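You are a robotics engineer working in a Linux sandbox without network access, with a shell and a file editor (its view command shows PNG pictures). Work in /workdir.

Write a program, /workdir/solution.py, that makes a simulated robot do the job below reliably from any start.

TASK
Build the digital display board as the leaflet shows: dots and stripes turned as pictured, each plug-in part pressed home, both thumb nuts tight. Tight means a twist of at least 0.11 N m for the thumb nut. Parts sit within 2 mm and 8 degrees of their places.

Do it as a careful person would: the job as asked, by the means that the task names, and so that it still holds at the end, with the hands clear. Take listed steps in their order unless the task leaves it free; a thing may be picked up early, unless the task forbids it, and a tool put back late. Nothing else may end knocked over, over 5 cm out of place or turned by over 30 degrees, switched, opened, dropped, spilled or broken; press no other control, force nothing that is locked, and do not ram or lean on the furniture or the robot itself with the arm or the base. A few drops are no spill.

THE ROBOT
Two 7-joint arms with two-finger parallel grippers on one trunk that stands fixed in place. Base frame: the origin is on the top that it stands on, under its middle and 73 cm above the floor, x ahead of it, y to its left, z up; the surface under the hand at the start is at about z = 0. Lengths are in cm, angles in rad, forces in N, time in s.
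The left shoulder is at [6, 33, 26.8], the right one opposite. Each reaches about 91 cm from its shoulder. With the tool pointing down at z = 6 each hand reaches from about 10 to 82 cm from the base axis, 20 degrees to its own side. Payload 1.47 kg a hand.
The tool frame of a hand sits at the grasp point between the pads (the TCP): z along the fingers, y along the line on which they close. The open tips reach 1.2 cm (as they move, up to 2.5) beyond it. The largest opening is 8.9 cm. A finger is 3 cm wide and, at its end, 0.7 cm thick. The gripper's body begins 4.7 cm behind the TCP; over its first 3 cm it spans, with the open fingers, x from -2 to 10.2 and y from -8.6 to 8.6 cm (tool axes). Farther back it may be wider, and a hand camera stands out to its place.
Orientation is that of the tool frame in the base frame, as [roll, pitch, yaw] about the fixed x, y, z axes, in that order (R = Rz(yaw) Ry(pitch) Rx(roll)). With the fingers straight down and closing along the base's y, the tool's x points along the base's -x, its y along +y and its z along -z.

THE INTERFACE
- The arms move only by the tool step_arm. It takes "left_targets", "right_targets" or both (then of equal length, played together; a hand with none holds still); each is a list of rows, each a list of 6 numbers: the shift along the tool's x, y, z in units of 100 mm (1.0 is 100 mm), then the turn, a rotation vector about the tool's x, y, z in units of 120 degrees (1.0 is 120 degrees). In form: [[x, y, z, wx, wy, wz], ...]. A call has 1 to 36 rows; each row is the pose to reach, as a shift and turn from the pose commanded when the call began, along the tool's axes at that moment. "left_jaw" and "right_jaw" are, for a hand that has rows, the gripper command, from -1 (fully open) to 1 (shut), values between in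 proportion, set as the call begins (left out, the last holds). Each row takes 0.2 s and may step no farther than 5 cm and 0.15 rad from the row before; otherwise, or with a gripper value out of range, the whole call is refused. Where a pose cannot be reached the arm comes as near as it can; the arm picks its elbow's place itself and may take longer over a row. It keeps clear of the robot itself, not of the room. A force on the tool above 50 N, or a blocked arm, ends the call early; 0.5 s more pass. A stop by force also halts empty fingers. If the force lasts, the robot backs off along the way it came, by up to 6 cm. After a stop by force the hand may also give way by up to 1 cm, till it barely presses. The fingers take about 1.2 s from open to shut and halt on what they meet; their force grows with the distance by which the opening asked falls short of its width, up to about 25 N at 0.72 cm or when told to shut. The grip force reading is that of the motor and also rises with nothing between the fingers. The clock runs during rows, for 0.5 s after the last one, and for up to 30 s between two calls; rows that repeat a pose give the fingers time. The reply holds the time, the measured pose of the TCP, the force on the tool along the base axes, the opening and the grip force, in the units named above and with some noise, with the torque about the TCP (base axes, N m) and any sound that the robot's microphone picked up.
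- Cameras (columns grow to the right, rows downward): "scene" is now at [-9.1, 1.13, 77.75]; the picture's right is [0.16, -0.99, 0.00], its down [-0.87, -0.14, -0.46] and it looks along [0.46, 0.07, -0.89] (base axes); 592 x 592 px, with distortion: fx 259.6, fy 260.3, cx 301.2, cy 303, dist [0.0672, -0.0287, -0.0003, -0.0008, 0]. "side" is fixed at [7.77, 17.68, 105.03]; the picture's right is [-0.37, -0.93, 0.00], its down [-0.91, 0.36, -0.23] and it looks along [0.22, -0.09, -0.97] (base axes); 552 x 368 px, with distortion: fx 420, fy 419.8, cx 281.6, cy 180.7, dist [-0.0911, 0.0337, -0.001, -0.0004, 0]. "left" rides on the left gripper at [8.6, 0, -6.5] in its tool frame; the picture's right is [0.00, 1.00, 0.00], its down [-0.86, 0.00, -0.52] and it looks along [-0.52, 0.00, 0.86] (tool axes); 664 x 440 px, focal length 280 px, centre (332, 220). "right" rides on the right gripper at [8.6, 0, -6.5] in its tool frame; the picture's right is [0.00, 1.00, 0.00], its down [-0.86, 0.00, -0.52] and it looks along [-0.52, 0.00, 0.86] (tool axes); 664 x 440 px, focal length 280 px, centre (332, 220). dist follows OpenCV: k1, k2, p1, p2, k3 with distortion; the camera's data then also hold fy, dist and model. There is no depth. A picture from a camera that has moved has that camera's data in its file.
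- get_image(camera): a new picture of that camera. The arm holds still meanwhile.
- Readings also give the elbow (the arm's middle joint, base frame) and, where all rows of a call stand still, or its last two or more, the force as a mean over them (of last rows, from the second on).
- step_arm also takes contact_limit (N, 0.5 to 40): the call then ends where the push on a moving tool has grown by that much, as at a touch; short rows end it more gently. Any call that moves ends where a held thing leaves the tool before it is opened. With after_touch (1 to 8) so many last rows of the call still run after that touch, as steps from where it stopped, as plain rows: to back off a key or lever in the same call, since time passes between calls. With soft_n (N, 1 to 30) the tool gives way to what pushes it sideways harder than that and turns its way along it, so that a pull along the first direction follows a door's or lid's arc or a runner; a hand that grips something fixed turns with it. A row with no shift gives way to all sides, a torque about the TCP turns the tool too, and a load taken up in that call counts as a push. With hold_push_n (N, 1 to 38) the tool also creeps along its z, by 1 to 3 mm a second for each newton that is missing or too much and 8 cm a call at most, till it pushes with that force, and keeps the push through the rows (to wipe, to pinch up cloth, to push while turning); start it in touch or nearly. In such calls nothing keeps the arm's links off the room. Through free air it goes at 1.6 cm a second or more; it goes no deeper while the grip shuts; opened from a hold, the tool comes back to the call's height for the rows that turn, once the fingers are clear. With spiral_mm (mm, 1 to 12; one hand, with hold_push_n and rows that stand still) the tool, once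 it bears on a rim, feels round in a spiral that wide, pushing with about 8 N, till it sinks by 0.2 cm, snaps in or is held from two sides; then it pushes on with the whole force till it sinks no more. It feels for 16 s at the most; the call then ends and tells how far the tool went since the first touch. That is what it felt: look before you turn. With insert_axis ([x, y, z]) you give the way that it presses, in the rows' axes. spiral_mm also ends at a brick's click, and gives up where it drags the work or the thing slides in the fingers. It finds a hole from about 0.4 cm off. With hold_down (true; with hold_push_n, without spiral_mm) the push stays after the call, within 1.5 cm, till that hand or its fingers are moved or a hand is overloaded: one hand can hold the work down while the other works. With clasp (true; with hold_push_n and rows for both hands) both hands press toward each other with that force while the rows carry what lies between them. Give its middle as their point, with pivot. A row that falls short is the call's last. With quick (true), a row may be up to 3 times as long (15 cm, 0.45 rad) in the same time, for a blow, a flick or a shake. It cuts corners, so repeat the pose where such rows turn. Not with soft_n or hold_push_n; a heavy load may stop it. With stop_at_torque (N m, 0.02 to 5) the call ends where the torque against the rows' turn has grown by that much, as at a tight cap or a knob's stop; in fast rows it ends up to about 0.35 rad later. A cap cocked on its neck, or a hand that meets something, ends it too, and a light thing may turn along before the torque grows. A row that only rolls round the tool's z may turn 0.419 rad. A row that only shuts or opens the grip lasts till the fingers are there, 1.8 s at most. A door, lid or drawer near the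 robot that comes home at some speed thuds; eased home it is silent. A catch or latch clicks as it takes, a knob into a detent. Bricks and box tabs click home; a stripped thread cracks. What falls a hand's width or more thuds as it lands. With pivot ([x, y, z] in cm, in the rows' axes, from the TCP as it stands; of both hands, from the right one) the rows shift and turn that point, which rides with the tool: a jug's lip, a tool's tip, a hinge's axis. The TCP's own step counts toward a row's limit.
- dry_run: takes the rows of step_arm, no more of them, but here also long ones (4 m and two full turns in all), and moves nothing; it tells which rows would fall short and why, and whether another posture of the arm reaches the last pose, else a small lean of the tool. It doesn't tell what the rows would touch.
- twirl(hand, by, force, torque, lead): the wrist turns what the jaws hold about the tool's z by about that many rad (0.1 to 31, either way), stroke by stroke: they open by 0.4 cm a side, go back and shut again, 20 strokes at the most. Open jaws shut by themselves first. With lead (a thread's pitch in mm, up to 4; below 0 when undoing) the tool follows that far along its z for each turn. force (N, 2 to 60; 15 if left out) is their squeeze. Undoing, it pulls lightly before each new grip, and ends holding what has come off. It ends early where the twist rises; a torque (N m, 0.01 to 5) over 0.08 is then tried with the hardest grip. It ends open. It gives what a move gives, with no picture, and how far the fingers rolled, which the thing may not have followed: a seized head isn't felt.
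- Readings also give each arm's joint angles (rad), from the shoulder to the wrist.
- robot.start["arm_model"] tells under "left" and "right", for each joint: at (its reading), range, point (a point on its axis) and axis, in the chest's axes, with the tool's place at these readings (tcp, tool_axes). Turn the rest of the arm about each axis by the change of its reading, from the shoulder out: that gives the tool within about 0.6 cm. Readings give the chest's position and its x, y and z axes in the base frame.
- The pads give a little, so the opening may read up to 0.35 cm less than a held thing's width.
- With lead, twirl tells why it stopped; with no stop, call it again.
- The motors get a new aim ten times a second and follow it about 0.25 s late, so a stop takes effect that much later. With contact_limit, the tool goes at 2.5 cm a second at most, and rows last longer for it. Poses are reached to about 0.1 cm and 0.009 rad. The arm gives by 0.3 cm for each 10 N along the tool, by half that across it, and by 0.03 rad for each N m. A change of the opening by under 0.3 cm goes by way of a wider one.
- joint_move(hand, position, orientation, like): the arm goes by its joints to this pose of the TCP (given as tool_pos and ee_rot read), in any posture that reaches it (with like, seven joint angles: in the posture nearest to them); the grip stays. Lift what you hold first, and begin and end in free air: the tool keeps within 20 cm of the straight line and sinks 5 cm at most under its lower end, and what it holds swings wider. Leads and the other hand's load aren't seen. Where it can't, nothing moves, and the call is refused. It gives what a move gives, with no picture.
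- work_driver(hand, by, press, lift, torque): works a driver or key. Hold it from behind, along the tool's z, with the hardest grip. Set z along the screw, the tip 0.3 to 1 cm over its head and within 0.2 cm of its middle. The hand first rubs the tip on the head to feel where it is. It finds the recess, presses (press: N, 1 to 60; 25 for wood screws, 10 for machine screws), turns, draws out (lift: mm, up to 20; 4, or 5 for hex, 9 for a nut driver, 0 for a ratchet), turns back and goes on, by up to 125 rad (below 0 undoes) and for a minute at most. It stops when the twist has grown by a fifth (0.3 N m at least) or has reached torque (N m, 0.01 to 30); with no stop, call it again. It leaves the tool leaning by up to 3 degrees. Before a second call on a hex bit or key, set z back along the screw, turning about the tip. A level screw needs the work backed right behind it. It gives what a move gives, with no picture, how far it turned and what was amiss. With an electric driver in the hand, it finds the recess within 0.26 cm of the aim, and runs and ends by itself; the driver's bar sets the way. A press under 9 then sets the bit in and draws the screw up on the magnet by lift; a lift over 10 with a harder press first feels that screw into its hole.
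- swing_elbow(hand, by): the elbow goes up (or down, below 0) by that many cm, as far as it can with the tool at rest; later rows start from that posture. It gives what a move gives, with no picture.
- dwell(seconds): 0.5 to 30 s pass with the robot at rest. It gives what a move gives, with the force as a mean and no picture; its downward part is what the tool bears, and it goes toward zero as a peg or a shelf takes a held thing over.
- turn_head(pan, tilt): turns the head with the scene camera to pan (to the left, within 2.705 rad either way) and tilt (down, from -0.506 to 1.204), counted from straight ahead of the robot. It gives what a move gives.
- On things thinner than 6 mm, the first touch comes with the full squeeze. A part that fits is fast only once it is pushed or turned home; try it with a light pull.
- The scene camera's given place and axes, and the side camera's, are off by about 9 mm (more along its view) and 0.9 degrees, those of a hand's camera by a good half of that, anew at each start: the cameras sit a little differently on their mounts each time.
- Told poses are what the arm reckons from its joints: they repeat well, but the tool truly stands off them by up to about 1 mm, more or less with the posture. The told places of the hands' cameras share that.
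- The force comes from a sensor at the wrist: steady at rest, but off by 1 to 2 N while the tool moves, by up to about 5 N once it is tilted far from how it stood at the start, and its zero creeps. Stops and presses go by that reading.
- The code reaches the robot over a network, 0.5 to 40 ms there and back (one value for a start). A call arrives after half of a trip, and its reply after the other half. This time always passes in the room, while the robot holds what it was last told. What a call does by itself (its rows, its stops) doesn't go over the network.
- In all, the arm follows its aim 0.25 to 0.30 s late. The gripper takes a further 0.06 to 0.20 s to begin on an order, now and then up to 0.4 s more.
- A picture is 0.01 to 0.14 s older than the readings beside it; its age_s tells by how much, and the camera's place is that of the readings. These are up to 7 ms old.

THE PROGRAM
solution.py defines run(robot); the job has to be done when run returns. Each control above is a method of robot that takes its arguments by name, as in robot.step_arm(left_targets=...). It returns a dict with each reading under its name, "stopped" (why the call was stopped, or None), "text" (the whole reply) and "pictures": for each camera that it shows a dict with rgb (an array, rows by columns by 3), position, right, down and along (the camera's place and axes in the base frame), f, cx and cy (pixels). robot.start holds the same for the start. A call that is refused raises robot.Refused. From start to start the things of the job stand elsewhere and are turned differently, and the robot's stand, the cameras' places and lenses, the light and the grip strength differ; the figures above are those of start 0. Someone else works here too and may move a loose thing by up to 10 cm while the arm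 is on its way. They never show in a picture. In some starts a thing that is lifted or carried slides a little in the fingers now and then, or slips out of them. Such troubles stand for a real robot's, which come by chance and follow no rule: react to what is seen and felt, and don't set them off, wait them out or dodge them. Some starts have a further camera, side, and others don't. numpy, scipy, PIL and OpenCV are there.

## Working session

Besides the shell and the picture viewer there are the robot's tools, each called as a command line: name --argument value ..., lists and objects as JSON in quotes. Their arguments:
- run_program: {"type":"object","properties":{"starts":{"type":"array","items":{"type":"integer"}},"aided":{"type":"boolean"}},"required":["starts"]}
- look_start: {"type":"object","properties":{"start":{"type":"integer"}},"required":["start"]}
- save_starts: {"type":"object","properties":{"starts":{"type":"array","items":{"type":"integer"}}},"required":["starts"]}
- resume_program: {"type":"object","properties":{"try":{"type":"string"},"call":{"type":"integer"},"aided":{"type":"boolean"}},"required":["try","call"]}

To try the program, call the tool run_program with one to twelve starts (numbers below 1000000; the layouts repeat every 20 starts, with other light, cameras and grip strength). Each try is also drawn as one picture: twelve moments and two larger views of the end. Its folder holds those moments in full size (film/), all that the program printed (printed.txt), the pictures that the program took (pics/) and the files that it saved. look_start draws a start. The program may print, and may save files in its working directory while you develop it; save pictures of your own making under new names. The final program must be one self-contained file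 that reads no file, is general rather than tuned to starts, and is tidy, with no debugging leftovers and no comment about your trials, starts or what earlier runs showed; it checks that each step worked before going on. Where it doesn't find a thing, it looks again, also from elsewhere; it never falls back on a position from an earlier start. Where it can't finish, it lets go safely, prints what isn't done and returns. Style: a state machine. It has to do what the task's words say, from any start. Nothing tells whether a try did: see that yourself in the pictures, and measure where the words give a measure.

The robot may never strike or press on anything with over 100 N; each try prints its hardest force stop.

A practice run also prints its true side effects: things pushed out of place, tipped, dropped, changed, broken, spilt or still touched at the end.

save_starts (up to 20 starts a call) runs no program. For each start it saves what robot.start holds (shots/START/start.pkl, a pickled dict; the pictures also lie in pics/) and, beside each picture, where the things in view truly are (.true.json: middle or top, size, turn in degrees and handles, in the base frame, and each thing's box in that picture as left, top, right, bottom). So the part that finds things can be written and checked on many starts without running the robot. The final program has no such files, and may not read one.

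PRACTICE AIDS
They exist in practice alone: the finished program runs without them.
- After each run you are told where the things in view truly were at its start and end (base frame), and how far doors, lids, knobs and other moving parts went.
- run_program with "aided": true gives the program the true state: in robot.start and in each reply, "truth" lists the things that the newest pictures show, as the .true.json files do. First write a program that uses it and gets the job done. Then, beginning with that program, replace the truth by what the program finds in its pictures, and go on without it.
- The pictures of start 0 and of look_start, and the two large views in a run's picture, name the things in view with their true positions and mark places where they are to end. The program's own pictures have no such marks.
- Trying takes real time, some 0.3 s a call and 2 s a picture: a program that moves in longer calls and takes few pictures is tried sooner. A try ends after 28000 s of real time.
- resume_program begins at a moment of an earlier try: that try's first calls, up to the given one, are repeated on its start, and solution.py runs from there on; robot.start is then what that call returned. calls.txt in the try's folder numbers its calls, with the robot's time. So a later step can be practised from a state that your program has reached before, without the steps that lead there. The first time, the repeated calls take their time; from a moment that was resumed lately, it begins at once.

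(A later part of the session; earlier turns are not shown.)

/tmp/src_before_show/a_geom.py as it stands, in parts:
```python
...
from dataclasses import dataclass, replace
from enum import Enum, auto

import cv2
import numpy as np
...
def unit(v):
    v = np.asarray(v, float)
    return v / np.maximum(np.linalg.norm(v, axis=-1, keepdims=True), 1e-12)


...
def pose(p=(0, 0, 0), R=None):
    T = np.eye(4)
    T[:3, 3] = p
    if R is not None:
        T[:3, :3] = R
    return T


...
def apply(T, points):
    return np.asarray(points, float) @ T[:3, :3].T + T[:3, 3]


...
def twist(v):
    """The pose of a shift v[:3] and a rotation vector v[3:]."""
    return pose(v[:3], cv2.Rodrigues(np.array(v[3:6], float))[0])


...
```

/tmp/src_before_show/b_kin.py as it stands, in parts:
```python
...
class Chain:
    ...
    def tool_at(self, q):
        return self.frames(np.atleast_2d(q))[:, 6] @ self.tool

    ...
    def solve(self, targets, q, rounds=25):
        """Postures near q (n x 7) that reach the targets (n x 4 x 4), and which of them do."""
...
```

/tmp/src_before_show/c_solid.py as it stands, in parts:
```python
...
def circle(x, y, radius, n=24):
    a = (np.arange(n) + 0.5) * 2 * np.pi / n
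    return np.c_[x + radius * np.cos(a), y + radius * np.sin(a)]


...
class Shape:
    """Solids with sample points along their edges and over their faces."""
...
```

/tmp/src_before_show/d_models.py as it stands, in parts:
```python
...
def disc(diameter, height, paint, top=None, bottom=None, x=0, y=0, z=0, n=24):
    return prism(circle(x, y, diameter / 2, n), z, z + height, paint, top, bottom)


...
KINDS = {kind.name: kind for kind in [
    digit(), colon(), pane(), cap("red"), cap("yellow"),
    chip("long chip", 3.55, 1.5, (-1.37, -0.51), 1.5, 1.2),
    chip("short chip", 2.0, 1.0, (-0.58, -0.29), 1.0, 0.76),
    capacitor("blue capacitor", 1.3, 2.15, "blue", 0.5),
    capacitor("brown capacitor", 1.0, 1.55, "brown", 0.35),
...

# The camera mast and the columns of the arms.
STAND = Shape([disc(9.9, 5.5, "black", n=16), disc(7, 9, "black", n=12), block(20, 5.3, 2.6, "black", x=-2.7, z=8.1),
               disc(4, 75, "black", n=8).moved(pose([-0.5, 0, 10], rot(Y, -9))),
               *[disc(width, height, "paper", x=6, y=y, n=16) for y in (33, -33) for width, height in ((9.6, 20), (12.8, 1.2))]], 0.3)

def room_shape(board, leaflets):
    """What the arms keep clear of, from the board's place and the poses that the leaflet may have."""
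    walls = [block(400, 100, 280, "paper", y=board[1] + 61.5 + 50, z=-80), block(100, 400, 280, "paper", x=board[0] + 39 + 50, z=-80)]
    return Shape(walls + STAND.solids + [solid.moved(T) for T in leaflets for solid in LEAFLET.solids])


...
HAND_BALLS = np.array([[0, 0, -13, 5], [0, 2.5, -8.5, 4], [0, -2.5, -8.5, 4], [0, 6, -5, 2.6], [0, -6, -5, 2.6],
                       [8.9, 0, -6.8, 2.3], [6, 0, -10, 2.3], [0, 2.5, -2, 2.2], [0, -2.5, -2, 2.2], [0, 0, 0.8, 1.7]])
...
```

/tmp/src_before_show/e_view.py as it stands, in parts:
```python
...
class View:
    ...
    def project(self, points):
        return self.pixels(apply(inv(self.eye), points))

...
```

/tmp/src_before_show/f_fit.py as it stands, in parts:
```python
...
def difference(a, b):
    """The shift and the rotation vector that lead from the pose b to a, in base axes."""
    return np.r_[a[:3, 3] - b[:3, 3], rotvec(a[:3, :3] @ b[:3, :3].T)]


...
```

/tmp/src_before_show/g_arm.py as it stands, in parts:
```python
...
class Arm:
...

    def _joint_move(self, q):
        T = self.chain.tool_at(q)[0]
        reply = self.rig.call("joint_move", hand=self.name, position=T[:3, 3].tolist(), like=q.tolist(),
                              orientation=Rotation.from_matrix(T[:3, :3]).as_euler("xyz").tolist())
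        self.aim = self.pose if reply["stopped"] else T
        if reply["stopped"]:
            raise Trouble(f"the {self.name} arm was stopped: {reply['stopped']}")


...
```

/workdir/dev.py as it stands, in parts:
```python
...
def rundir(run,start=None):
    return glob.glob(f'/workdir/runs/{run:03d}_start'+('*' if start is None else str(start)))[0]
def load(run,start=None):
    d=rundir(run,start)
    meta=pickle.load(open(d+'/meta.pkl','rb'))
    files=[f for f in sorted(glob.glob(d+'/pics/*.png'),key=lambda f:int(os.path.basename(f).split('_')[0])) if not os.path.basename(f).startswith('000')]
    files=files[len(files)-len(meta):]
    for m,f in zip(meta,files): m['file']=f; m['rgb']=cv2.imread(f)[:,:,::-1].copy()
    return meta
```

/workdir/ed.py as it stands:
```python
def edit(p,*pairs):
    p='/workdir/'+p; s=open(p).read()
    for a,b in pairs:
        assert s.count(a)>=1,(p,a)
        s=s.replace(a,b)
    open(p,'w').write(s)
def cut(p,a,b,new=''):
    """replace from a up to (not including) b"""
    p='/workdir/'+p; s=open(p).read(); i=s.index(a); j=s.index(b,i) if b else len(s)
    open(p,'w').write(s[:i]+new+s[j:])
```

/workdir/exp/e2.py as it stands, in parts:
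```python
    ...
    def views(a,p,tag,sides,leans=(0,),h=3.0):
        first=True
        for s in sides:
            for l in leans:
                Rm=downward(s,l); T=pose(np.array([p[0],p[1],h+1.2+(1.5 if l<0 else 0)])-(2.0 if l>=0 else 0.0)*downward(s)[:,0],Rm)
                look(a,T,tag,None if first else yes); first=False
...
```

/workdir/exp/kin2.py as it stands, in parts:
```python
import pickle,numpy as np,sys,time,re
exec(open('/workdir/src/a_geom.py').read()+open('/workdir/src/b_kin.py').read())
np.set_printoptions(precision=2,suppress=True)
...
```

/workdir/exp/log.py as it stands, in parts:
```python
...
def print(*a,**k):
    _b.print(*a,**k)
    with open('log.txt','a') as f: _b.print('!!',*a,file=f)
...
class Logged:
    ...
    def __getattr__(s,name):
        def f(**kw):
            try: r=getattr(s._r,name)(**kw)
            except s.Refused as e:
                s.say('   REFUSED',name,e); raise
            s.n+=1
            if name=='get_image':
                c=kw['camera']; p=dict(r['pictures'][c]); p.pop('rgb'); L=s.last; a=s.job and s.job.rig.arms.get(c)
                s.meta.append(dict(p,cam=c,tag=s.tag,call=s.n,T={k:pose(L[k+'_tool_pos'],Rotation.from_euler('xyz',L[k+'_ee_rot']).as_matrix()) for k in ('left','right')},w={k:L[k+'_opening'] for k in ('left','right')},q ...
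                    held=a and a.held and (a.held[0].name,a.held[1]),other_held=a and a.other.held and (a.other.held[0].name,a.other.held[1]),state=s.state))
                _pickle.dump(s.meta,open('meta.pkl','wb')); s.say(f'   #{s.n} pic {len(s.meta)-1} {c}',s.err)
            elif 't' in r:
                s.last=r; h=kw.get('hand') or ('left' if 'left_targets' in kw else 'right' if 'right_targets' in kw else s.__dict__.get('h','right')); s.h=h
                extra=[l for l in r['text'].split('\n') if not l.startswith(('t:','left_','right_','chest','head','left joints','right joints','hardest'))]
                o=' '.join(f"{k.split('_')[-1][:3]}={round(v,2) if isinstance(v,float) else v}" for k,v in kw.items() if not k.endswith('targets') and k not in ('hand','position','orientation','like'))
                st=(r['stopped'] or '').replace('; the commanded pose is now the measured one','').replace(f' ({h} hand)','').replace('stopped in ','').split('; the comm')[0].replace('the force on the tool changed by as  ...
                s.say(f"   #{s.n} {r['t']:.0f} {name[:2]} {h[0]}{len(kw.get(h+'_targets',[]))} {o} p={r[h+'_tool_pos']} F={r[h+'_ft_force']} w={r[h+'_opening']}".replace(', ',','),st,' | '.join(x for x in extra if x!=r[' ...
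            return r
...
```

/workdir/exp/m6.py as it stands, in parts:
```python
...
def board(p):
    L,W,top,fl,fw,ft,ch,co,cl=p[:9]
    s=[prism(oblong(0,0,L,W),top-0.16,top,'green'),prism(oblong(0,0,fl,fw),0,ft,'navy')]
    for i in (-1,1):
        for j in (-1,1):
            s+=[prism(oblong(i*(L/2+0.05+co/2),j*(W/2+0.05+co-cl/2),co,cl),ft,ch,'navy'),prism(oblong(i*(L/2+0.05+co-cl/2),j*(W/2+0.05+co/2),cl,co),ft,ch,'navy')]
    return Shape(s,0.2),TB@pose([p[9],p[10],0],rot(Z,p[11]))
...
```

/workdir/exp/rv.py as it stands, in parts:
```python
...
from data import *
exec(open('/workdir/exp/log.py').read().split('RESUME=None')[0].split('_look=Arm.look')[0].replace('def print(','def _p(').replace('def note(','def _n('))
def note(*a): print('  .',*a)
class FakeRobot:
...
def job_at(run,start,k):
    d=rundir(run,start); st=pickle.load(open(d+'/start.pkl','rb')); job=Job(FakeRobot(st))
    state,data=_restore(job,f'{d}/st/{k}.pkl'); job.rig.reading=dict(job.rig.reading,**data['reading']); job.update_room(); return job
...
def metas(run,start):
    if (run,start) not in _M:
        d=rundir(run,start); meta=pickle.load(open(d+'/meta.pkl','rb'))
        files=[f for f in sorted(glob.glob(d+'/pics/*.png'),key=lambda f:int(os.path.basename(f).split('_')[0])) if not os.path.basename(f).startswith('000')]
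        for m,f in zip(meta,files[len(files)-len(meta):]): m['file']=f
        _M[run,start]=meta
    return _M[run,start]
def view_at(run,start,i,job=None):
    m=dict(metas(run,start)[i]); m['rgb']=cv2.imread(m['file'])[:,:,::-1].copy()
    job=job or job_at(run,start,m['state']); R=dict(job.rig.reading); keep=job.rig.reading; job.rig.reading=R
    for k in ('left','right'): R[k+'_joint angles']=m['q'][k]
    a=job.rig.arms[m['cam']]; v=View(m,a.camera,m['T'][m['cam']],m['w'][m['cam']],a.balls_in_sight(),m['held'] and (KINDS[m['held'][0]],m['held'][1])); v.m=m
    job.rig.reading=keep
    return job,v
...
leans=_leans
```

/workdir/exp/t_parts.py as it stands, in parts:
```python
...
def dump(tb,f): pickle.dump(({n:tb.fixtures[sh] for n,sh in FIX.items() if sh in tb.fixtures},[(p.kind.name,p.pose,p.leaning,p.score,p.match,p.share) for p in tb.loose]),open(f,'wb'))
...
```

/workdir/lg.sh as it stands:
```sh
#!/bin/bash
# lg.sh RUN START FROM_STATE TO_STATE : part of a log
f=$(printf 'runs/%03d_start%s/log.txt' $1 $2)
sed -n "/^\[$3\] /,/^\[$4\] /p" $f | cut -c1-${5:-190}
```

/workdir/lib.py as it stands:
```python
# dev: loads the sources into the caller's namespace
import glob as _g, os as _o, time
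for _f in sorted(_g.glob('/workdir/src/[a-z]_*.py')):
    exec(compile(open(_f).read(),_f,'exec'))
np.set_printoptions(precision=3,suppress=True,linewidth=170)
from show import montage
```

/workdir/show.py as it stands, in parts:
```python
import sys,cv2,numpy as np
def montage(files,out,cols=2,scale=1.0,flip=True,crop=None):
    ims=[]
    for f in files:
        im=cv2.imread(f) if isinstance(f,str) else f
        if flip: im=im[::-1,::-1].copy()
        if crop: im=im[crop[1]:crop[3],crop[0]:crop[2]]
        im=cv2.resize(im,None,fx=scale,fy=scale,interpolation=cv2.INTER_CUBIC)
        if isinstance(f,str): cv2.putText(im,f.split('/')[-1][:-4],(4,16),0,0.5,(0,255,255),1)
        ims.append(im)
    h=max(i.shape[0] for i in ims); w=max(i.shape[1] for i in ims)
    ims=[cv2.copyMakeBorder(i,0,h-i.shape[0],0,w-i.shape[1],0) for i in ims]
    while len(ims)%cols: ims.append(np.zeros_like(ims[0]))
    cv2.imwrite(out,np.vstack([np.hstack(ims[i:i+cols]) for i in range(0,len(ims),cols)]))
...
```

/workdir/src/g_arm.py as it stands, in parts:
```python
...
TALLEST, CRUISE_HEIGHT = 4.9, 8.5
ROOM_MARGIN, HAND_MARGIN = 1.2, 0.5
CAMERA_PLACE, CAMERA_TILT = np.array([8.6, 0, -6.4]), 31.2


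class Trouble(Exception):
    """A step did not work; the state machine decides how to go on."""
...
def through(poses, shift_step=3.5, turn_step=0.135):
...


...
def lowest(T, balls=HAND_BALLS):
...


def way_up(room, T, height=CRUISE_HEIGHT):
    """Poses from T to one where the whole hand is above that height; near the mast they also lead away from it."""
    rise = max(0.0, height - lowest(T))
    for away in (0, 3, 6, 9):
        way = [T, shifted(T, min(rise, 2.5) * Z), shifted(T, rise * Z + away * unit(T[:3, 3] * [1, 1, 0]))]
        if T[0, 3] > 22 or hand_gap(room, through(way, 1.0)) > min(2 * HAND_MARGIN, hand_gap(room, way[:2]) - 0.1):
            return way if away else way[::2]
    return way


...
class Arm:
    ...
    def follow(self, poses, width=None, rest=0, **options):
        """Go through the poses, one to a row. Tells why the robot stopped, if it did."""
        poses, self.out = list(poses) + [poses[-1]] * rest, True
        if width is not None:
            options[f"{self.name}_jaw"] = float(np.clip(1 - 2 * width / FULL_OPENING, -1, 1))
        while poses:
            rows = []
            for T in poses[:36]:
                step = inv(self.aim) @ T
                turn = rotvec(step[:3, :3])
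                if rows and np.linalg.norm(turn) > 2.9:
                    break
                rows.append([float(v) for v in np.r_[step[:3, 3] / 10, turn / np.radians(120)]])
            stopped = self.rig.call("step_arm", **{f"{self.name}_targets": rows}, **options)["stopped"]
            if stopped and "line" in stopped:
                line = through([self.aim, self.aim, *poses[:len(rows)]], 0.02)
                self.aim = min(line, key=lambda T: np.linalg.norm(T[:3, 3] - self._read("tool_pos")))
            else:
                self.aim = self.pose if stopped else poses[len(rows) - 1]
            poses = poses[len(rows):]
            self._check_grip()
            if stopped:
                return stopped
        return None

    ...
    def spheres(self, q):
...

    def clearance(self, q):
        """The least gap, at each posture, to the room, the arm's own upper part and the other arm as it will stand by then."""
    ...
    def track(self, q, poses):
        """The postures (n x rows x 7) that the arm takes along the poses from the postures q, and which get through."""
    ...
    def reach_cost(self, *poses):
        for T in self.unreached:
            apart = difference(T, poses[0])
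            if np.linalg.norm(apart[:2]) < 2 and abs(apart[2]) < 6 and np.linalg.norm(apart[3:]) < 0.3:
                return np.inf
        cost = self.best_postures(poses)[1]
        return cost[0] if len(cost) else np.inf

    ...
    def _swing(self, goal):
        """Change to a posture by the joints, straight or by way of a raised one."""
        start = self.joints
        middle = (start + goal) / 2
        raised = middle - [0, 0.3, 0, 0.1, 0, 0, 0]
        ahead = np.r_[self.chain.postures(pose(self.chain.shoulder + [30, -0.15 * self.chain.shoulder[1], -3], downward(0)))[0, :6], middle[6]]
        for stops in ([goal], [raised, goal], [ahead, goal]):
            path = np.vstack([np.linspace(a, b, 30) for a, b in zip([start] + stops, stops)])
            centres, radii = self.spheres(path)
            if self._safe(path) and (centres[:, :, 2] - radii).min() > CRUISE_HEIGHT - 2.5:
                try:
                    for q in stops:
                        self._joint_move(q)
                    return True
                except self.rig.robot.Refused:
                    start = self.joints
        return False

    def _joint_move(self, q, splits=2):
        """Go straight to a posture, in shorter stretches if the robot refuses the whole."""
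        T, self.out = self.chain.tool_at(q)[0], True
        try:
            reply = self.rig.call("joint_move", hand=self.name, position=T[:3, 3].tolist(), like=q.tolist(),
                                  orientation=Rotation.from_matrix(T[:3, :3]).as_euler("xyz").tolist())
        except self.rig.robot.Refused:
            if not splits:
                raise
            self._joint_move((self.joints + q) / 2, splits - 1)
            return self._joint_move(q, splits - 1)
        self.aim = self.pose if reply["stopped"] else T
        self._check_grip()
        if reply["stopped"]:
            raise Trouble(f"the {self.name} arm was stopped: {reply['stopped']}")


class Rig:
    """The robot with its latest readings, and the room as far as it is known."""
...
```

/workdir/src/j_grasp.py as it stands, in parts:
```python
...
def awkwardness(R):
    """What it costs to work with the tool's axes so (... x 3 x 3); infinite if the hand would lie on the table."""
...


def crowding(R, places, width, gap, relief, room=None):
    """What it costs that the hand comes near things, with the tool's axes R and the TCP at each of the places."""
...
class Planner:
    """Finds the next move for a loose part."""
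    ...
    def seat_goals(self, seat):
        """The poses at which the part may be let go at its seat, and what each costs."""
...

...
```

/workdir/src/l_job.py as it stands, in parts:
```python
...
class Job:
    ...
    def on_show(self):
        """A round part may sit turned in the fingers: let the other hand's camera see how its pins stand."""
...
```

```bash
cd /workdir && cat > /tmp/t.py <<'EOF'
from rv import *
st=pickle.load(open('shots/0/start.pkl','rb'))
rig=Rig(FakeRobot(st)); arm=rig.arms['right']
rows=[r for r in pickle.load(open('/tmp/rows.pkl','rb')) if r[0]==(6,-33) and r[6]=='body']
print(len(rows),sum(r[7] is not None for r in rows))
for r in rows:
    if r[1]!=0: continue
    T=r[5]; q=r[7]
    hb=apply(T,HAND_BALLS[:,:3]); d=np.hypot(*(hb-[6,-33,0])[:,:2].T)-HAND_BALLS[:,3]
    s=''
    if q is not None:
        q,_=arm.chain.solve(T[None],q[None]); c,rad=arm.spheres(q); c=c[0]
        e=np.hypot(*(c-[6,-33,0])[:,:2].T)-rad; j=16+e[16:20].argmin(); s=f'wrist b{j} {e[j]:.1f} z{c[j,2]:.0f} q {q[0].round(1)}'
    print(r[2],r[3],r[4],f'tcp {np.hypot(T[0,3]-6,T[1,3]+33):.1f}',' '.join(f'b{i}:{d[i]:.1f}@{hb[i,2]:.0f}' for i in np.argsort(d)[:2]),s)
EOF
./py /tmp/t.py
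```

```text
117 48
3 0 -30 tcp 8.4 b9:6.3@2 b7:7.5@5 wrist b17 9.4 z28 q [-0.1 -0.4  0.2  3.1  0.1  1.  -0.1]
3 0 0 tcp 18.0 b0:13.0@16 b1:14.2@12 
3 45 -30 tcp 12.8 b4:9.3@7 b8:9.8@5 wrist b16 11.5 z27 q [ 0.1 -0.3  0.3  3.1 -0.2  0.9 -0.3]
3 45 0 tcp 18.0 b4:11.8@8 b2:12.3@12 
3 90 -30 tcp 16.5 b4:8.2@7 b2:10.6@10 wrist b16 7.7 z26 q [ 0.2 -0.4  0.3  3.1 -0.5  0.7 -0.6]
3 90 0 tcp 18.0 b4:9.4@8 b2:11.5@12 
3 90 30 tcp 16.4 b4:8.1@7 b2:10.5@10 
3 90 55 tcp 15.2 b4:7.5@6 b2:10.5@8 
3 135 0 tcp 18.0 b5:11.0@10 b4:11.8@8 
3 135 30 tcp 12.7 b5:7.8@13 b4:9.3@7 
3 135 55 tcp 13.0 b8:10.5@4 b9:10.8@3 
3 180 30 tcp 13.2 b5:6.6@13 b6:10.7@15 
3 180 55 tcp 8.7 b9:6.3@3 b5:6.9@14 
3 225 0 tcp 19.2 b5:12.1@10 b3:12.9@8 
3 225 30 tcp 13.0 b5:8.1@13 b3:9.5@7 wrist b17 10.8 z28 q [-0.6 -0.7  1.3  3.   0.5  1.   2.3]
3 225 55 tcp 13.0 b7:10.5@4 b9:10.8@3 wrist b17 20.6 z24 q [-1.2 -0.8  1.9  2.7  0.5  1.3  2.4]
3 270 -30 tcp 17.4 b3:9.1@7 b1:11.5@10 wrist b17 8.1 z27 q [-0.4 -0.4 -0.   3.1  0.7  0.8  0.5]
3 270 0 tcp 17.9 b3:9.3@8 b1:11.4@12 
3 270 30 tcp 16.4 b3:8.1@7 b1:10.5@10 
3 270 55 tcp 15.3 b3:7.6@6 b1:10.6@8 
3 315 -30 tcp 12.8 b3:9.3@7 b7:9.8@5 wrist b17 11.1 z28 q [-0.3 -0.3  0.   3.   0.3  0.9  0.2]
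3 315 0 tcp 18.0 b3:11.8@8 b1:12.3@12 
9 0 -30 tcp 8.8 b9:6.7@8 b7:7.9@11 wrist b17 9.7 z34 q [-0.1 -0.7  0.1  3.1  0.1  1.3 -0.1]
9 45 -30 tcp 13.1 b4:9.6@13 b8:10.1@11 wrist b16 12.2 z33 q [ 0.1 -0.6  0.2  3.  -0.1  1.2 -0.4]
9 90 -30 tcp 15.2 b4:6.9@13 b2:9.4@16 
9 90 0 tcp 16.0 b4:7.4@14 b2:9.5@18 
9 90 30 tcp 15.5 b4:7.2@13 b2:9.7@16 
9 90 55 tcp 14.4 b4:6.7@12 b2:9.8@14 
9 135 30 tcp 13.1 b5:8.2@19 b4:9.6@13 wrist b16 11.0 z35 q [ 0.3 -0.8 -0.8  3.  -0.3  1.2 -2.4]
9 135 55 tcp 12.5 b8:10.0@10 b9:10.3@9 
9 180 0 tcp 17.6 b5:6.4@16 b6:9.3@19 
9 180 30 tcp 12.0 b5:5.4@19 b6:9.5@21 
9 180 55 tcp 8.2 b9:5.8@9 b5:6.4@20 
9 225 30 tcp 13.1 b5:8.2@19 b3:9.6@13 wrist b17 10.9 z34 q [-0.5 -0.9  1.   3.   0.5  1.3  2.2]
9 225 55 tcp 12.6 b7:10.1@10 b9:10.4@9 wrist b17 20.2 z30 q [-1.  -0.9  1.6  2.7  0.4  1.5  2.3]
9 270 -30 tcp 15.5 b3:7.2@13 b1:9.7@16 wrist b17 7.3 z32 q [-0.6 -0.8 -0.1  3.1  0.4  1.2  0.7]
9 270 0 tcp 16.0 b3:7.4@14 b1:9.5@18 
9 270 30 tcp 15.2 b3:6.9@13 b1:9.4@16 wrist b17 6.4 z33 q [-0.  -1.1  1.   3.1  0.4  1.2  1.8]
9 270 55 tcp 14.3 b3:6.7@12 b1:9.7@14 wrist b17 13.7 z29 q [-0.3 -1.   1.5  2.9  0.4  1.2  2. ]
9 315 -30 tcp 13.1 b3:9.6@13 b7:10.1@11 wrist b17 11.6 z33 q [-0.4 -0.6 -0.   3.   0.2  1.2  0.3]
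```

```bash
cd /workdir && grep -n -B7 -m1 "forearm on" runs/024_start31/log.txt | cut -c1-220; grep "^\[\|review\|^!!" runs/024_start31/log.txt | cut -c1-150 | head -64; ./py - <<'EOF'
from rv import *
for k in (4,):
    job=job_at(24,31,k)
    for p in job.table.loose: print(p.kind.name,p.middle.round(1),round(p.pose[2,2],2),round(p.match,1),round(p.share,2))
    print({k:v[:3,3].round(1) for k,v in zip('abcd',job.table.fixtures.values())})
EOF
```

```text
183-   #142 pic 54 left e=[-0.   -0.02 -0.08] [ 2 -1  0]
184-  . track [-0.07  0.02  0.  ] m 2.8 s 0.59
185-   #143 290 st l10 lim=4 p=[30.49,27.66,4.68] F=[-0.3,0.2,-0.1] w=1.89  
186-   #144 292 st l2 jaw=1.0 p=[30.49,27.66,4.67] F=[-0.3,0.2,-0.2] w=1.0  
187-   #145 294 st l7  p=[30.52,27.7,7.17] F=[-0.3,0.2,-0.5] w=1.0  
188-[32] call 145 SHOW brown capacitor 
189-   #146 295 st l2  p=[30.5,27.77,11.0] F=[-0.2,0.0,-0.3] w=1.0  
190:   #147 298 jo l0  p=[41.18,14.12,28.02] F=[1.1,0.8,-0.2] w=1.0 stopped: the arm was blocked (forearm on something outside) the left forearm leant on something, up to 447 N | stops so far: 1
[0] call 0 FIND_BOARD  
[1] call 0 CALIBRATE  
[2] call 28 CALIBRATE  
[3] call 55 SURVEY  
[4] call 55 CHOOSE  
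[5] call 55 SEARCH brown capacitor 
[6] call 55 INSPECT brown capacitor 
  . review relay -> relay [43.36 31.49  1.27] up 1.00 yaw 108 m 3.2 s 0.56 l 0 moved [0.09 0.28 0.  ]
[7] call 60 CHOOSE brown capacitor 
[8] call 60 SEARCH brown capacitor 
!! brown capacitor: no brown capacitor is in sight
[9] call 60 RECOVER brown capacitor 
[10] call 61 CHOOSE brown capacitor 
[11] call 61 SEARCH brown capacitor 
[12] call 61 SURVEY brown capacitor 
[13] call 87 CHOOSE brown capacitor 
[14] call 87 SEARCH brown capacitor 
[15] call 87 INSPECT brown capacitor 
  . review nut -> nut [44.03 -6.14  0.36] up 1.00 yaw -0 m 3.8 s 0.56 l 0 moved [-0.25  0.14  0.  ]
[16] call 91 CHOOSE brown capacitor 
[17] call 91 SEARCH brown capacitor 
[18] call 91 INSPECT brown capacitor 
  . review red cap -> red cap [43.41  9.81  0.46] up 1.00 yaw -2 m 3.2 s 0.58 l 0 moved [ 0.07  0.08 -0.17]
[19] call 95 CHOOSE brown capacitor 
[20] call 95 SEARCH brown capacitor 
[21] call 95 INSPECT brown capacitor 
  . review long chip -> colon [24.09 10.    0.98] up 1.00 yaw 54 m 5.6 s 0.43 l 0 moved [-0.02 -0.15  0.2 ]
[22] call 102 CHOOSE brown capacitor 
[23] call 102 SEARCH brown capacitor 
!! brown capacitor: no brown capacitor is in sight
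[24] call 102 RECOVER brown capacitor 
[25] call 103 CHOOSE brown capacitor 
[26] call 103 SEARCH brown capacitor 
[27] call 103 SURVEY brown capacitor 
[28] call 129 CHOOSE brown capacitor 
[29] call 129 INSPECT brown capacitor 
  . review brown capacitor -> brown capacitor [30.64 27.8   2.03] up 0.89 yaw -63 m 2.4 s 0.38 l 1 moved [-0.01  0.1   0.06]
[30] call 136 PLAN brown capacitor 
[31] call 136 PICK brown capacitor left cost 2.6 w 1.0 gap 0.45 -113/19/-0 > -137/-8/0 seats=True at [30.4 27.2  0.8]
[32] call 145 SHOW brown capacitor 
!! brown capacitor: the left arm was stopped: stopped (left hand): the arm was blocked (forearm on something outside); the commanded pose is now the m
[33] call 147 RECOVER brown capacitor 
[34] call 147 SET_DOWN brown capacitor 
[35] call 153 CHOOSE brown capacitor 
[36] call 153 INSPECT brown capacitor 
  . review brown capacitor -> brown capacitor [31.86 41.07  0.5 ] up 0.00 yaw -78 m 3.8 s 0.54 l 0 moved [-0.64 -0.43 -0.83]
[37] call 159 PLAN brown capacitor 
[38] call 159 PICK brown capacitor left cost 9.8 w 1.0 gap 0.45 -168/0/-0 > 90/0/0 seats=False at [33.2 41.3  0.5]
[39] call 166 SET_DOWN brown capacitor 
[40] call 173 CHOOSE brown capacitor 
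[41] call 173 INSPECT brown capacitor 
  . review brown capacitor -> brown capacitor [ 20.54 -16.95   0.5 ] up 0.00 yaw 179 m 3.6 s 0.49 l 0 moved [ 0.04  0.05 -0.  ]
[42] call 178 PLAN brown capacitor 
[43] call 178 PICK brown capacitor right cost 5.3 w 1.0 gap 0.45 -91/60/-0 > -47/-30/0 seats=True at [ 20.5 -18.3   0.5]
[44] call 188 SHOW brown capacitor 
[45] call 205 SEAT brown capacitor 
[46] call 216 VERIFY brown capacitor 
[47] call 217 PRESS brown capacitor 
[48] call 222 CHOOSE brown capacitor 
[49] call 222 SEARCH blue capacitor 
[50] call 222 INSPECT blue capacitor 
  . review short chip -> colon [25.94 11.48  2.12] up -0.66 yaw 146 m 2.1 s 0.25 l 1 moved [-0.21  1.06  0.39]
[51] call 228 CHOOSE blue capacitor 
[52] call 228 SEARCH blue capacitor 
pane [ 38.8 -23.1   2.1] 1.0 4.7 0.51
fuse [ 29.7 -23.6   2. ] -0.02 4.7 0.56
cell [ 29.7 -28.5   1.9] -0.02 1.8 0.65
digit [23.   0.5  1. ] 1.0 5.2 0.56
colon [24.1 10.3  1. ] 1.0 5.6 0.47
digit [43.2 16.1  1. ] 1.0 4.0 0.45
digit [21.5 31.7  1. ] 1.0 4.2 0.36
digit [25.2 37.6  1. ] 1.0 4.3 0.43
long chip [14.8 20.9  0.8] 1.0 4.5 0.4
yellow cap [23.7 -5.4  0.5] 1.0 4.4 0.57
relay [43.3 31.2  1.3] 1.0 3.0 0.34
nut [44.  -6.3  0.4] 1.0 4.2 0.51
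buzzer [42.7 41.   1. ] 1.0 3.8 0.5
short chip [43.6 24.5  0.2] -1.0 2.2 0.61
spacer [ 38.4 -36.1   0.8] 1.0 4.5 0.45
red cap [43.5  9.8  0.5] 1.0 3.5 0.56
nut [ 45.3 -33.2   0.4] 1.0 3.3 0.52
spacer [ 47.9 -19.7   0.8] 1.0 3.4 0.4
{'a': array([50.5,  5.9,  0. ]), 'b': array([33. ,  2.3,  0. ]), 'c': array([34.6, 27.3,  0. ]), 'd': array([ 34.5, -23.2,   0. ])}
```

```bash
cd /workdir && cat > /tmp/t.py <<'EOF'
from rv import *
import lib
job=job_at(24,31,33); a=job.rig.arms['left']; qs=a.joints; print('stop q',qs,'elbow',job.rig.reading['left_elbow'],'clear',a.clearance(qs[None]))
c,r=a.spheres(qs); print((c[0,:,1]+r).round(1), job.table.board[1,3]+61.5)
job=job_at(24,31,32); a=job.rig.arms['left']; print('start q',a.joints)
def call(control,**kw):
    if control=='step_arm':
        T=a.aim@twist(np.array(kw['left_targets'][-1])*np.r_[10,10,10,[np.radians(120)]*3]); q=a.track(a.joints,through([a.aim,T]))[0][0,-1]
        R=job.rig.reading=dict(job.rig.reading,stopped=None); R['left_joint angles']=q; R['left_tool_pos']=T[:3,3]; print('risen',q); return R
    print(control,kw); q=np.array(kw['like']); 
    path=np.linspace(a.joints,q,12); print(a.clearance(path)); print(a.chain.tool_at(path)[:,:3,3].round(0).T); print(path.round(2)); raise SystemExit
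job.rig.call=call
job.on_show()
EOF
./py /tmp/t.py
```

```text
stop q [ 1.199 -0.922 -1.037  2.707  0.567  0.557 -2.363] elbow [2.31, 54.9, 46.59] clear [-1.034]
[41.2 36.8 47.1 44.2 52.4 62.9 58.9 64.3 55.6 64.7 58.  57.4 54.7 50.8 46.6 44.3 41.4 38.3 41.3 35.  30.8 26.  25.4 21.9 20.3 18.8 22.9 18.4 17.7 15. ] 63.679726619423285
start q [ 0.19  -0.36  -0.204  2.902  0.353  0.752 -2.234]
risen [ 0.151 -0.49  -0.182  2.866  0.284  0.91  -2.156]
joint_move {'hand': 'left', 'position': [35.016472774604935, 3.5888267972380063, 19.9369287313232], 'like': [0.05091776181674065, 0.5535689095140808, 0.10091096031138394, 2.617024332818136, -1.3338269424072353, -1.4353302035781854, -0.8525341949266263], 'orientation': [-1.6945033894547805, -0.7530201360702571, -2.9617300075536317]}
[8.762 9.127 9.365 6.937 4.511 2.894 2.723 4.179 7.251 9.231 8.89  8.409]
[[31. 35. 39. 44. 47. 50. 50. 50. 47. 44. 39. 35.]
 [28. 31. 32. 32. 29. 26. 21. 16. 11.  7.  4.  4.]
 [11. 10. 10. 10. 10. 10. 11. 12. 13. 14. 17. 20.]]
[[ 0.15 -0.49 -0.18  2.87  0.28  0.91 -2.16]
 [ 0.14 -0.39 -0.16  2.84  0.14  0.7  -2.04]
 [ 0.13 -0.3  -0.13  2.82 -0.01  0.48 -1.92]
 [ 0.12 -0.21 -0.1   2.8  -0.16  0.27 -1.8 ]
 [ 0.11 -0.11 -0.08  2.78 -0.3   0.06 -1.68]
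 [ 0.11 -0.02 -0.05  2.75 -0.45 -0.16 -1.56]
 [ 0.1   0.08 -0.03  2.73 -0.6  -0.37 -1.45]
 [ 0.09  0.17 -0.    2.71 -0.75 -0.58 -1.33]
 [ 0.08  0.27  0.02  2.68 -0.89 -0.8  -1.21]
 [ 0.07  0.36  0.05  2.66 -1.04 -1.01 -1.09]
 [ 0.06  0.46  0.08  2.64 -1.19 -1.22 -0.97]
 [ 0.05  0.55  0.1   2.62 -1.33 -1.44 -0.85]]
```

```bash
cd /workdir && cat > /tmp/e3.py <<'EOF'
import sys; sys.path.insert(0,'/workdir')
from ed import *
edit('src/d_models.py',
('''# The camera mast and the columns of the arms.
''','''# The camera mast and the columns of the arms.
POSTS = np.array([[0, 0, 0], [6, 33, 0], [6, -33, 0]])
'''),
('''*[disc(width, height, "paper", x=6, y=y, n=16) for y in (33, -33) for width''','''*[disc(width, height, "paper", x=x, y=y, n=16) for x, y, _ in POSTS[1:] for width'''),
('''    return Shape(walls + STAND.solids + [''','''    columns = [disc(14.8, 20, "paper", x=x, y=y, n=16) for x, y, _ in POSTS[1:]]  # the robot keeps this far from itself
    return Shape(walls + columns + STAND.solids[:4] + ['''),
)
edit('src/g_arm.py',
('''near the mast they also lead away from it."""
    rise = max(0.0, height - lowest(T))
''','''near a post they also lead away from it."""
    rise = max(0.0, height - lowest(T))
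    apart = min(T[:3, 3] * [1, 1, 0] - POSTS, key=np.linalg.norm)
'''),
("away * unit(T[:3, 3] * [1, 1, 0]))]\n        if T[0, 3] > 22 or","away * unit(apart))]\n        if np.linalg.norm(apart) > 22 or"),
('''            stopped = self.rig.call("step_arm", **{f"{self.name}_targets": rows}, **options)["stopped"]
''','''            reply = self.rig.call("step_arm", **{f"{self.name}_targets": rows}, **options)
            stopped = reply["stopped"] or ("it fell short" if "out of reach" in reply["text"] else None)
'''),
('''        for T in self.unreached:
            apart = difference(T, poses[0])
''','''        for T, other in product(self.unreached, poses):
            apart = difference(T, other)
'''),
('''                try:
                    for q in stops:
                        self._joint_move(q)
''','''                try:
                    for a, b in zip([start] + stops, stops):
                        for q in np.linspace(a, b, 2 + int(np.abs(b - a)[:6].max() / JOINT_STRETCH))[1:]:
                            self._joint_move(q)
'''),
("ROOM_MARGIN, HAND_MARGIN = 1.2, 0.5\n","ROOM_MARGIN, HAND_MARGIN = 1.2, 0.5\nJOINT_STRETCH = 0.7  # over a longer stretch the robot may choose a posture of its own\n"),
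)
cut('src/g_arm.py',"    def _joint_move(self, q, splits=2):","        self.aim = self.pose if reply",'''    def _joint_move(self, q):
        T, self.out = self.chain.tool_at(q)[0], True
        reply = self.rig.call("joint_move", hand=self.name, position=T[:3, 3].tolist(), like=q.tolist(),
                              orientation=Rotation.from_matrix(T[:3, :3]).as_euler("xyz").tolist())
''')
edit('src/g_arm.py',('''        if reply["stopped"]:
            raise Trouble(f"the {self.name} arm was stopped: {reply['stopped']}")
''','''        if reply["stopped"] or np.abs(self.joints - q).max() > JOINT_STRETCH:
            raise Trouble(f"the {self.name} arm did not take its posture: {reply['stopped']}")
'''))
edit('src/a_geom.py',("from enum import Enum, auto\n","from enum import Enum, auto\nfrom itertools import product\n"))
edit('exp/log.py',("""                st=(r['stopped'] or '')""","""                if 'like' in kw: o+=f"dq={np.abs(np.array(kw['like'])-r[h+'_joint angles']).max():.2f}"
                st=(r['stopped'] or '')"""))
EOF
python3 /tmp/e3.py; grep -h -A0 "went since\|gave up\|spiral \|OFFSET\|  . press\|push on\| load " runs/024_start3[0234]/log.txt | sed 's/axi=\[[^]]*\]//' | cut -c1-200 | head -90
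```

```text
   #166 294 st l2 n=14.0 mm=4  p=[28.47,-4.72,4.87] F=[0.5,1.0,8.8] w=1.57  the left tool went since the first touch: [-0.14, -0.82, -0.27]
  . spiral 0.2 [-0.15 -0.87] False
--
  . load 0.1
--
  . load 0.1
--
  . OFFSET
--
   #262 466 st l2 n=14.0 mm=4  p=[28.74,-0.95,4.92] F=[0.9,-0.5,-1.7] w=1.89 row 2: it sank and bears again, or is held from two sides the left tool went since the first touch: [-0.38, -0.06, -0.46] |
  . spiral 0.03 [-0.27 -0.07] True
--
  . OFFSET
--
   #285 506 st r2 n=4 mm=4  p=[28.71,-11.23,4.91] F=[0.4,-0.5,0.7] w=0.32 row 2: it sank and bears again, or is held from two sides the right tool went since the first touch: [-0.22, -0.09, -0.87]
  . spiral -0.16 [-0.17 -0.09] False
--
  . OFFSET
--
   #309 554 st r2 n=17 mm=4  p=[28.67,-14.55,4.75] F=[0.5,0.7,1.5] w=1.27 row 2: it sank and bears again, or is held from two sides the right tool went since the first touch: [-0.27, -0.21, -0.64] | h
  . spiral -0.16 [-0.27 -0.18] True
--
  . OFFSET
--
   #353 639 st l2 n=4 mm=4  p=[36.39,0.55,4.33] F=[-0.4,0.4,0.8] w=1.05 row 2: it sank and bears again, or is held from two sides the left tool went since the first touch: [-0.28, -0.1, -2.94]
  . spiral 0.02 [-0.23 -0.04] False
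--
  . OFFSET
--
   #399 742 st r2 n=4 mm=4  p=[36.26,-7.82,5.38] F=[0.2,-0.5,0.8] w=4.21 row 2: it sank and bears again, or is held from two sides the right tool went since the first touch: [-0.3, -0.19, -1.24]
  . spiral -0.09 [-0.29 -0.19] False
--
  . OFFSET
--
   #162 284 st l2 n=14.0 mm=4  p=[23.04,-4.5,5.06] F=[-0.5,0.3,0.5] w=1.24 row 2: it sank and bears again, or is held from two sides the left tool went since the first touch: [0.02, 0.0, -0.39] | hear
  . spiral -0.12 [ 0.06 -0.09] True
--
  . push on -0.02 True
--
  . push on -0.19 False
--
  . press 0.08
--
   #182 343 st l2 n=14.0 mm=4  p=[28.67,-9.33,5.12] F=[2.9,2.9,6.8] w=1.59  the left tool went since the first touch: [-0.02, 0.07, -0.04]
  . spiral 0.41 [0.02 0.01] False
--
  . load 0.0
--
  . push on -0.13 True
--
  . OFFSET
--
   #251 476 st l2 n=14.0 mm=4  p=[28.29,-5.9,5.09] F=[-0.1,-0.1,1.2] w=1.88 row 2: it sank and bears again, or is held from two sides the left tool went since the first touch: [-0.29, -0.01, -0.48] | 
  . spiral 0.01 [-0.26 -0.08] True
--
  . OFFSET
--
   #277 523 st r2 n=4 mm=4  p=[28.63,-16.18,4.98] F=[0.2,0.0,1.1] w=0.32 row 2: it sank and bears again, or is held from two sides the right tool went since the first touch: [-0.31, -0.08, -0.89]
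  . spiral -0.12 [-0.28 -0.03] False
--
  . OFFSET
--
   #301 563 st l2 n=17 mm=4  p=[28.63,-19.24,4.76] F=[0.1,-0.8,1.3] w=1.28 row 2: it sank and bears again, or is held from two sides the left tool went since the first touch: [-0.29, -0.1, -0.55] | he
  . spiral -0.05 [-0.27 -0.14] True
--
  . OFFSET
--
   #344 656 st r2 n=4 mm=4  p=[37.68,-4.71,6.19] F=[1.1,-0.4,1.2] w=1.08 row 2: it sank and bears again, or is held from two sides the right tool went since the first touch: [0.98, -0.37, -1.03]
  . spiral 1.88 [ 1.12 -0.41] False
--
  . OFFSET
--
   #416 790 st r2 n=4 mm=4  p=[36.36,-13.64,5.42] F=[0.1,0.3,0.8] w=4.2 row 2: it sank and bears again, or is held from two sides the right tool went since the first touch: [-0.25, -0.08, -1.27]
  . spiral -0.08 [-0.2  -0.02] False
--
  . push on -0.1 True
--
   #178 308 st l2 n=14.0 mm=4  p=[28.19,6.14,4.67] F=[0.4,0.3,2.6] w=1.56 row 2: it sank and bears again, or is held from two sides the left tool went since the first touch: [0.69, -0.26, -0.68]
  . spiral -0.25 [ 0.73 -0.26] False
--
  . load -0.6
--
   #221 374 st l2 n=14.0 mm=4  p=[29.11,5.86,5.39] F=[0.4,-0.4,1.2] w=1.6 row 2: it sank and bears again, or is held from two sides the left tool went since the first touch: [0.06, -0.04, -0.23] | hea
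  . spiral -0.02 [ 0.14 -0.09] True
--
  . OFFSET
--
  . OFFSET
--
  . push on -0.07 True
```

```bash
cd /workdir && grep -B12 "wrong way" runs/024_start{29,30}/log.txt | grep "PICK\|SHOW" | cut -c1-170; grep "^\[\|review\|^!!\|  \. p\|  \. sp\|  \. sh" runs/024_start29/log.txt | cut -c1-150 | sed -n 8,42p
```

```text
[6] call 61 PLAN brown capacitor 
[7] call 61 PICK brown capacitor right cost 9.4 w 1.0 gap 0.45 180/-1/0 > -60/0/0 seats=False at [39.5 -2.8  0.5]
[8] call 70 SET_DOWN brown capacitor 
[9] call 76 CHOOSE brown capacitor 
[10] call 76 INSPECT brown capacitor 
  . review brown capacitor -> brown capacitor [ 40.03 -34.99   0.5 ] up -0.00 yaw 30 m 4.2 s 0.75 l 0 moved [0.03 0.01 0.  ]
[11] call 81 PLAN brown capacitor 
[12] call 81 PICK brown capacitor right cost 4.5 w 1.0 gap 0.45 120/68/0 > 17/-22/0 seats=True at [ 39.4 -33.8   0.5]
[13] call 90 SHOW brown capacitor 
  . pins 0 1
[14] call 104 SEAT brown capacitor 
  . push 0.25 False
  . spiral -0.09 [0.08 0.17] False
[15] call 112 VERIFY brown capacitor 
  . shows [-0.1   0.07  0.  ] m 0.2 s 0.64
[16] call 113 PRESS brown capacitor 
  . press 0.01
[17] call 117 CHOOSE brown capacitor 
[18] call 117 INSPECT blue capacitor 
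  . review blue capacitor -> blue capacitor [34.65 40.09  0.65] up 0.01 yaw -153 m 3.2 s 0.58 l 0 moved [ 0.14  0.57 -0.  ]
[19] call 123 PLAN blue capacitor 
[20] call 123 PICK blue capacitor left cost 6.6 w 1.3 gap 0.45 118/-29/-0 > -135/60/0 seats=True at [35.4 38.7  0.6]
[21] call 130 SHOW blue capacitor 
  . pins 0 1
!! blue capacitor: the pins point the wrong way for this grip
[22] call 144 RECOVER blue capacitor 
[23] call 144 SET_DOWN blue capacitor 
[24] call 150 CHOOSE blue capacitor 
[25] call 150 INSPECT blue capacitor 
  . review blue capacitor -> blue capacitor [31.04 38.21  0.65] up -0.00 yaw 89 m 3.6 s 0.56 l 0 moved [ 0.04 -0.29 -0.  ]
[26] call 159 PLAN blue capacitor 
[27] call 159 PICK blue capacitor left cost 9.1 w 1.3 gap 0.45 180/-23/0 > -45/68/0 seats=True at [32.7 38.2  0.7]
[28] call 168 SHOW blue capacitor 
  . pins 0 1
[29] call 186 SEAT blue capacitor 
```

```bash
cd /workdir && cat > /tmp/t.py <<'EOF'
from rv import *
import re
for s in (29,30):
    L=open(rundir(24,s)+'/log.txt').read()
    k=int(re.findall(r'\[(\d+)\] call \d+ SHOW',L[:L.index('wrong way')])[-1])
    job=job_at(24,s,k+1); mv=job.move; P=Planner(job.rig,job.table,job.part)
    goals,ex=P.seat_goals(job.seat)
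    for G in goals:
        T=G@mv.hold
        print(s,leans(T),awkwardness(T[:3,:3]),[crowding(T[:3,:3],[T[:3,3]+dz*Z],mv.width,g,P.relief,job.rig.room)[0] for dz,g in ((0,.22),(.05,.22),(.1,.22),(.2,.22),(0,.1))],mv.arm.reach_cost(T))
EOF
./py /tmp/t.py; ./lg.sh 24 29 29 34 200 | cut -c1-200 | head -40
```

```text
29 -135/60/0 0.936524453694069 [np.float64(inf), np.float64(inf), np.float64(1.107898941040039), np.float64(0.7278990173339844), np.float64(inf)] 0.9664876923096216
30 59/0/0 0.0 [np.float64(inf), np.float64(0.3209417462348938), np.float64(0.12094289064407349), np.float64(0.0), np.float64(inf)] 0.00013631216778167894
30 -121/0/0 0.0 [np.float64(inf), np.float64(inf), np.float64(inf), np.float64(inf), np.float64(inf)] 0.00012097001827272993
[29] call 186 SEAT blue capacitor 
   #187 364 st l23  p=[25.16,-4.49,7.71] F=[-1.7,-0.7,-1.3] w=1.29  
   #188 365 st l6 lim=6 p=[25.19,-4.5,5.7] F=[-1.5,-0.6,-1.0] w=1.29  
   #189 pic 46 left e=[0.03 0.03 0.05] [4 1 1]
   #190 367 st l6  p=[25.26,-4.5,5.27] F=[-1.2,-0.5,-1.0] w=1.29  
   #191 371 st l18 lim=9.0 p=[25.29,-4.5,4.54] F=[-1.6,-0.5,0.2] w=1.29 row 17: touch 
  . push 0.04 False
   #192 374 st l11 lim=14.0 p=[25.35,-4.56,4.5] F=[-1.2,-1.3,0.9] w=1.29 row 10: touch 
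  . push on -0.0 False
   #193 374 st l1  p=[25.37,-4.57,4.49] F=[-1.1,0.1,0.3] w=1.29  
   #194 376 st l2 jaw=0.61 p=[25.36,-4.59,4.48] F=[-1.4,-0.5,-0.8] w=1.75  
   #195 377 st l5  p=[25.35,-4.58,6.96] F=[-1.4,-0.6,-1.2] w=1.75  
[30] call 195 VERIFY blue capacitor 
   #196 pic 47 left e=[-0.01 -0.03 -0.04] [-7 -3  1]
  . shows [-0.01 -0.05  0.  ] m 0.3 s 0.46
[31] call 196 PRESS blue capacitor 
   #197 379 st l2  p=[25.31,-4.59,10.47] F=[-1.4,-0.3,-1.0] w=1.75  
   #198 382 jo l0  p=[34.43,-4.23,26.71] F=[-1.2,-1.9,-1.4] w=1.75  
   #199 386 jo l0  p=[26.95,-6.0,10.96] F=[0.3,0.2,-0.3] w=1.75  
   #200 387 st l3 jaw=1.0 p=[26.89,-6.04,7.66] F=[0.1,0.2,0.0] w=0.0  
   #201 392 st l23 lim=18.0 p=[27.23,-6.5,7.31] F=[-0.1,0.4,1.7] w=0.0 row 21: touch 
  . press 0.56
   #202 393 st l2  p=[27.16,-6.45,9.73] F=[0.0,0.6,-0.6] w=0.0  
!! blue capacitor: the part does not go home
[32] call 202 RECOVER blue capacitor 
   #203 394 st l1  p=[27.13,-6.48,11.02] F=[-0.2,-0.1,-0.3] w=0.0  
[33] call 203 CHOOSE blue capacitor 
[34] call 203 SEARCH blue capacitor 
```

```bash
cd /workdir && cat > exp/shows.py <<'EOF'
from rv import *
def shows(run,starts):
    out=[]
    for s in starts:
        M=metas(run,s); groups={}
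        for i,m in enumerate(M):
            if m['tag'].startswith('SHOW') and m.get('other_held'): groups.setdefault(m['state'],[]).append(i)
        for k,ii in groups.items():
            job=job_at(run,s,k); views=[view_at(run,s,i,job)[1] for i in ii]; m=views[0].m
            kind=KINDS[m['other_held'][0]]; h='left' if m['cam']=='right' else 'right'
            out.append(dict(s=s,k=k,kind=kind,T=m['T'][h]@m['other_held'][1],tool=m['T'][h],w=m['w'][h],views=views))
    return out
def crop(v,p,half=45,k=3,g=0.6,pts=()):
    c=v.project(p); A=np.float32([[k,0,k*(half-c[0])],[0,k,k*(half-c[1])]])
    im=cv2.warpAffine(v.rgb,A,(2*half*k,2*half*k),flags=cv2.INTER_CUBIC); im=(255*(im/255.)**g).astype(np.uint8)
    for q in pts:
        u=(v.project(q)-c+half)*k; cv2.circle(im,tuple(np.round(u).astype(int)),1,(0,255,0),-1)
    return im
if __name__=='__main__':
    S=shows(24,(29,30,31,32,33,34)); print(len(S),[(x['s'],x['k'],x['kind'].name[:4],len(x['views'])) for x in S])
    pickle.dump([dict(x,kind=x['kind'].name,views=[(v.rgb,v.eye,v.camera.focal,v.camera.centre) for v in x['views']]) for x in S],open('/tmp/shows.pkl','wb'))
    rows=[]
    for x in S[:10]:
        ims=[crop(v,apply(x['T'],[0,0,.6]),50,2,pts=[apply(x['T'],p.corners.mean(0)*[1,1,0]) for p in x['kind'].pins]) for v in x['views']]
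        rows.append(np.hstack((ims+[np.zeros_like(ims[0])]*4)[:4]))
    cv2.imwrite('v/m.png',np.hstack([np.vstack(rows[:5]),np.vstack(rows[5:])])[:,:,::-1])
EOF
./py exp/shows.py
```

```text
20 [(29, 13, 'brow', 4), (29, 21, 'blue', 4), (29, 28, 'blue', 4), (30, 8, 'brow', 4), (30, 15, 'blue', 4), (30, 22, 'buzz', 4), (30, 30, 'buzz', 4), (30, 37, 'buzz', 4), (31, 44, 'brow', 4), (32, 13, 'brow', 4), (32, 20, 'blue', 4), (32, 31, 'buzz', 4), (33, 8, 'brow', 4), (33, 15, 'blue', 4), (33, 23, 'buzz', 4), (33, 34, 'buzz', 4), (34, 13, 'brow', 4), (34, 20, 'blue', 4), (34, 27, 'buzz', 4), (34, 35, 'buzz', 4)]
```

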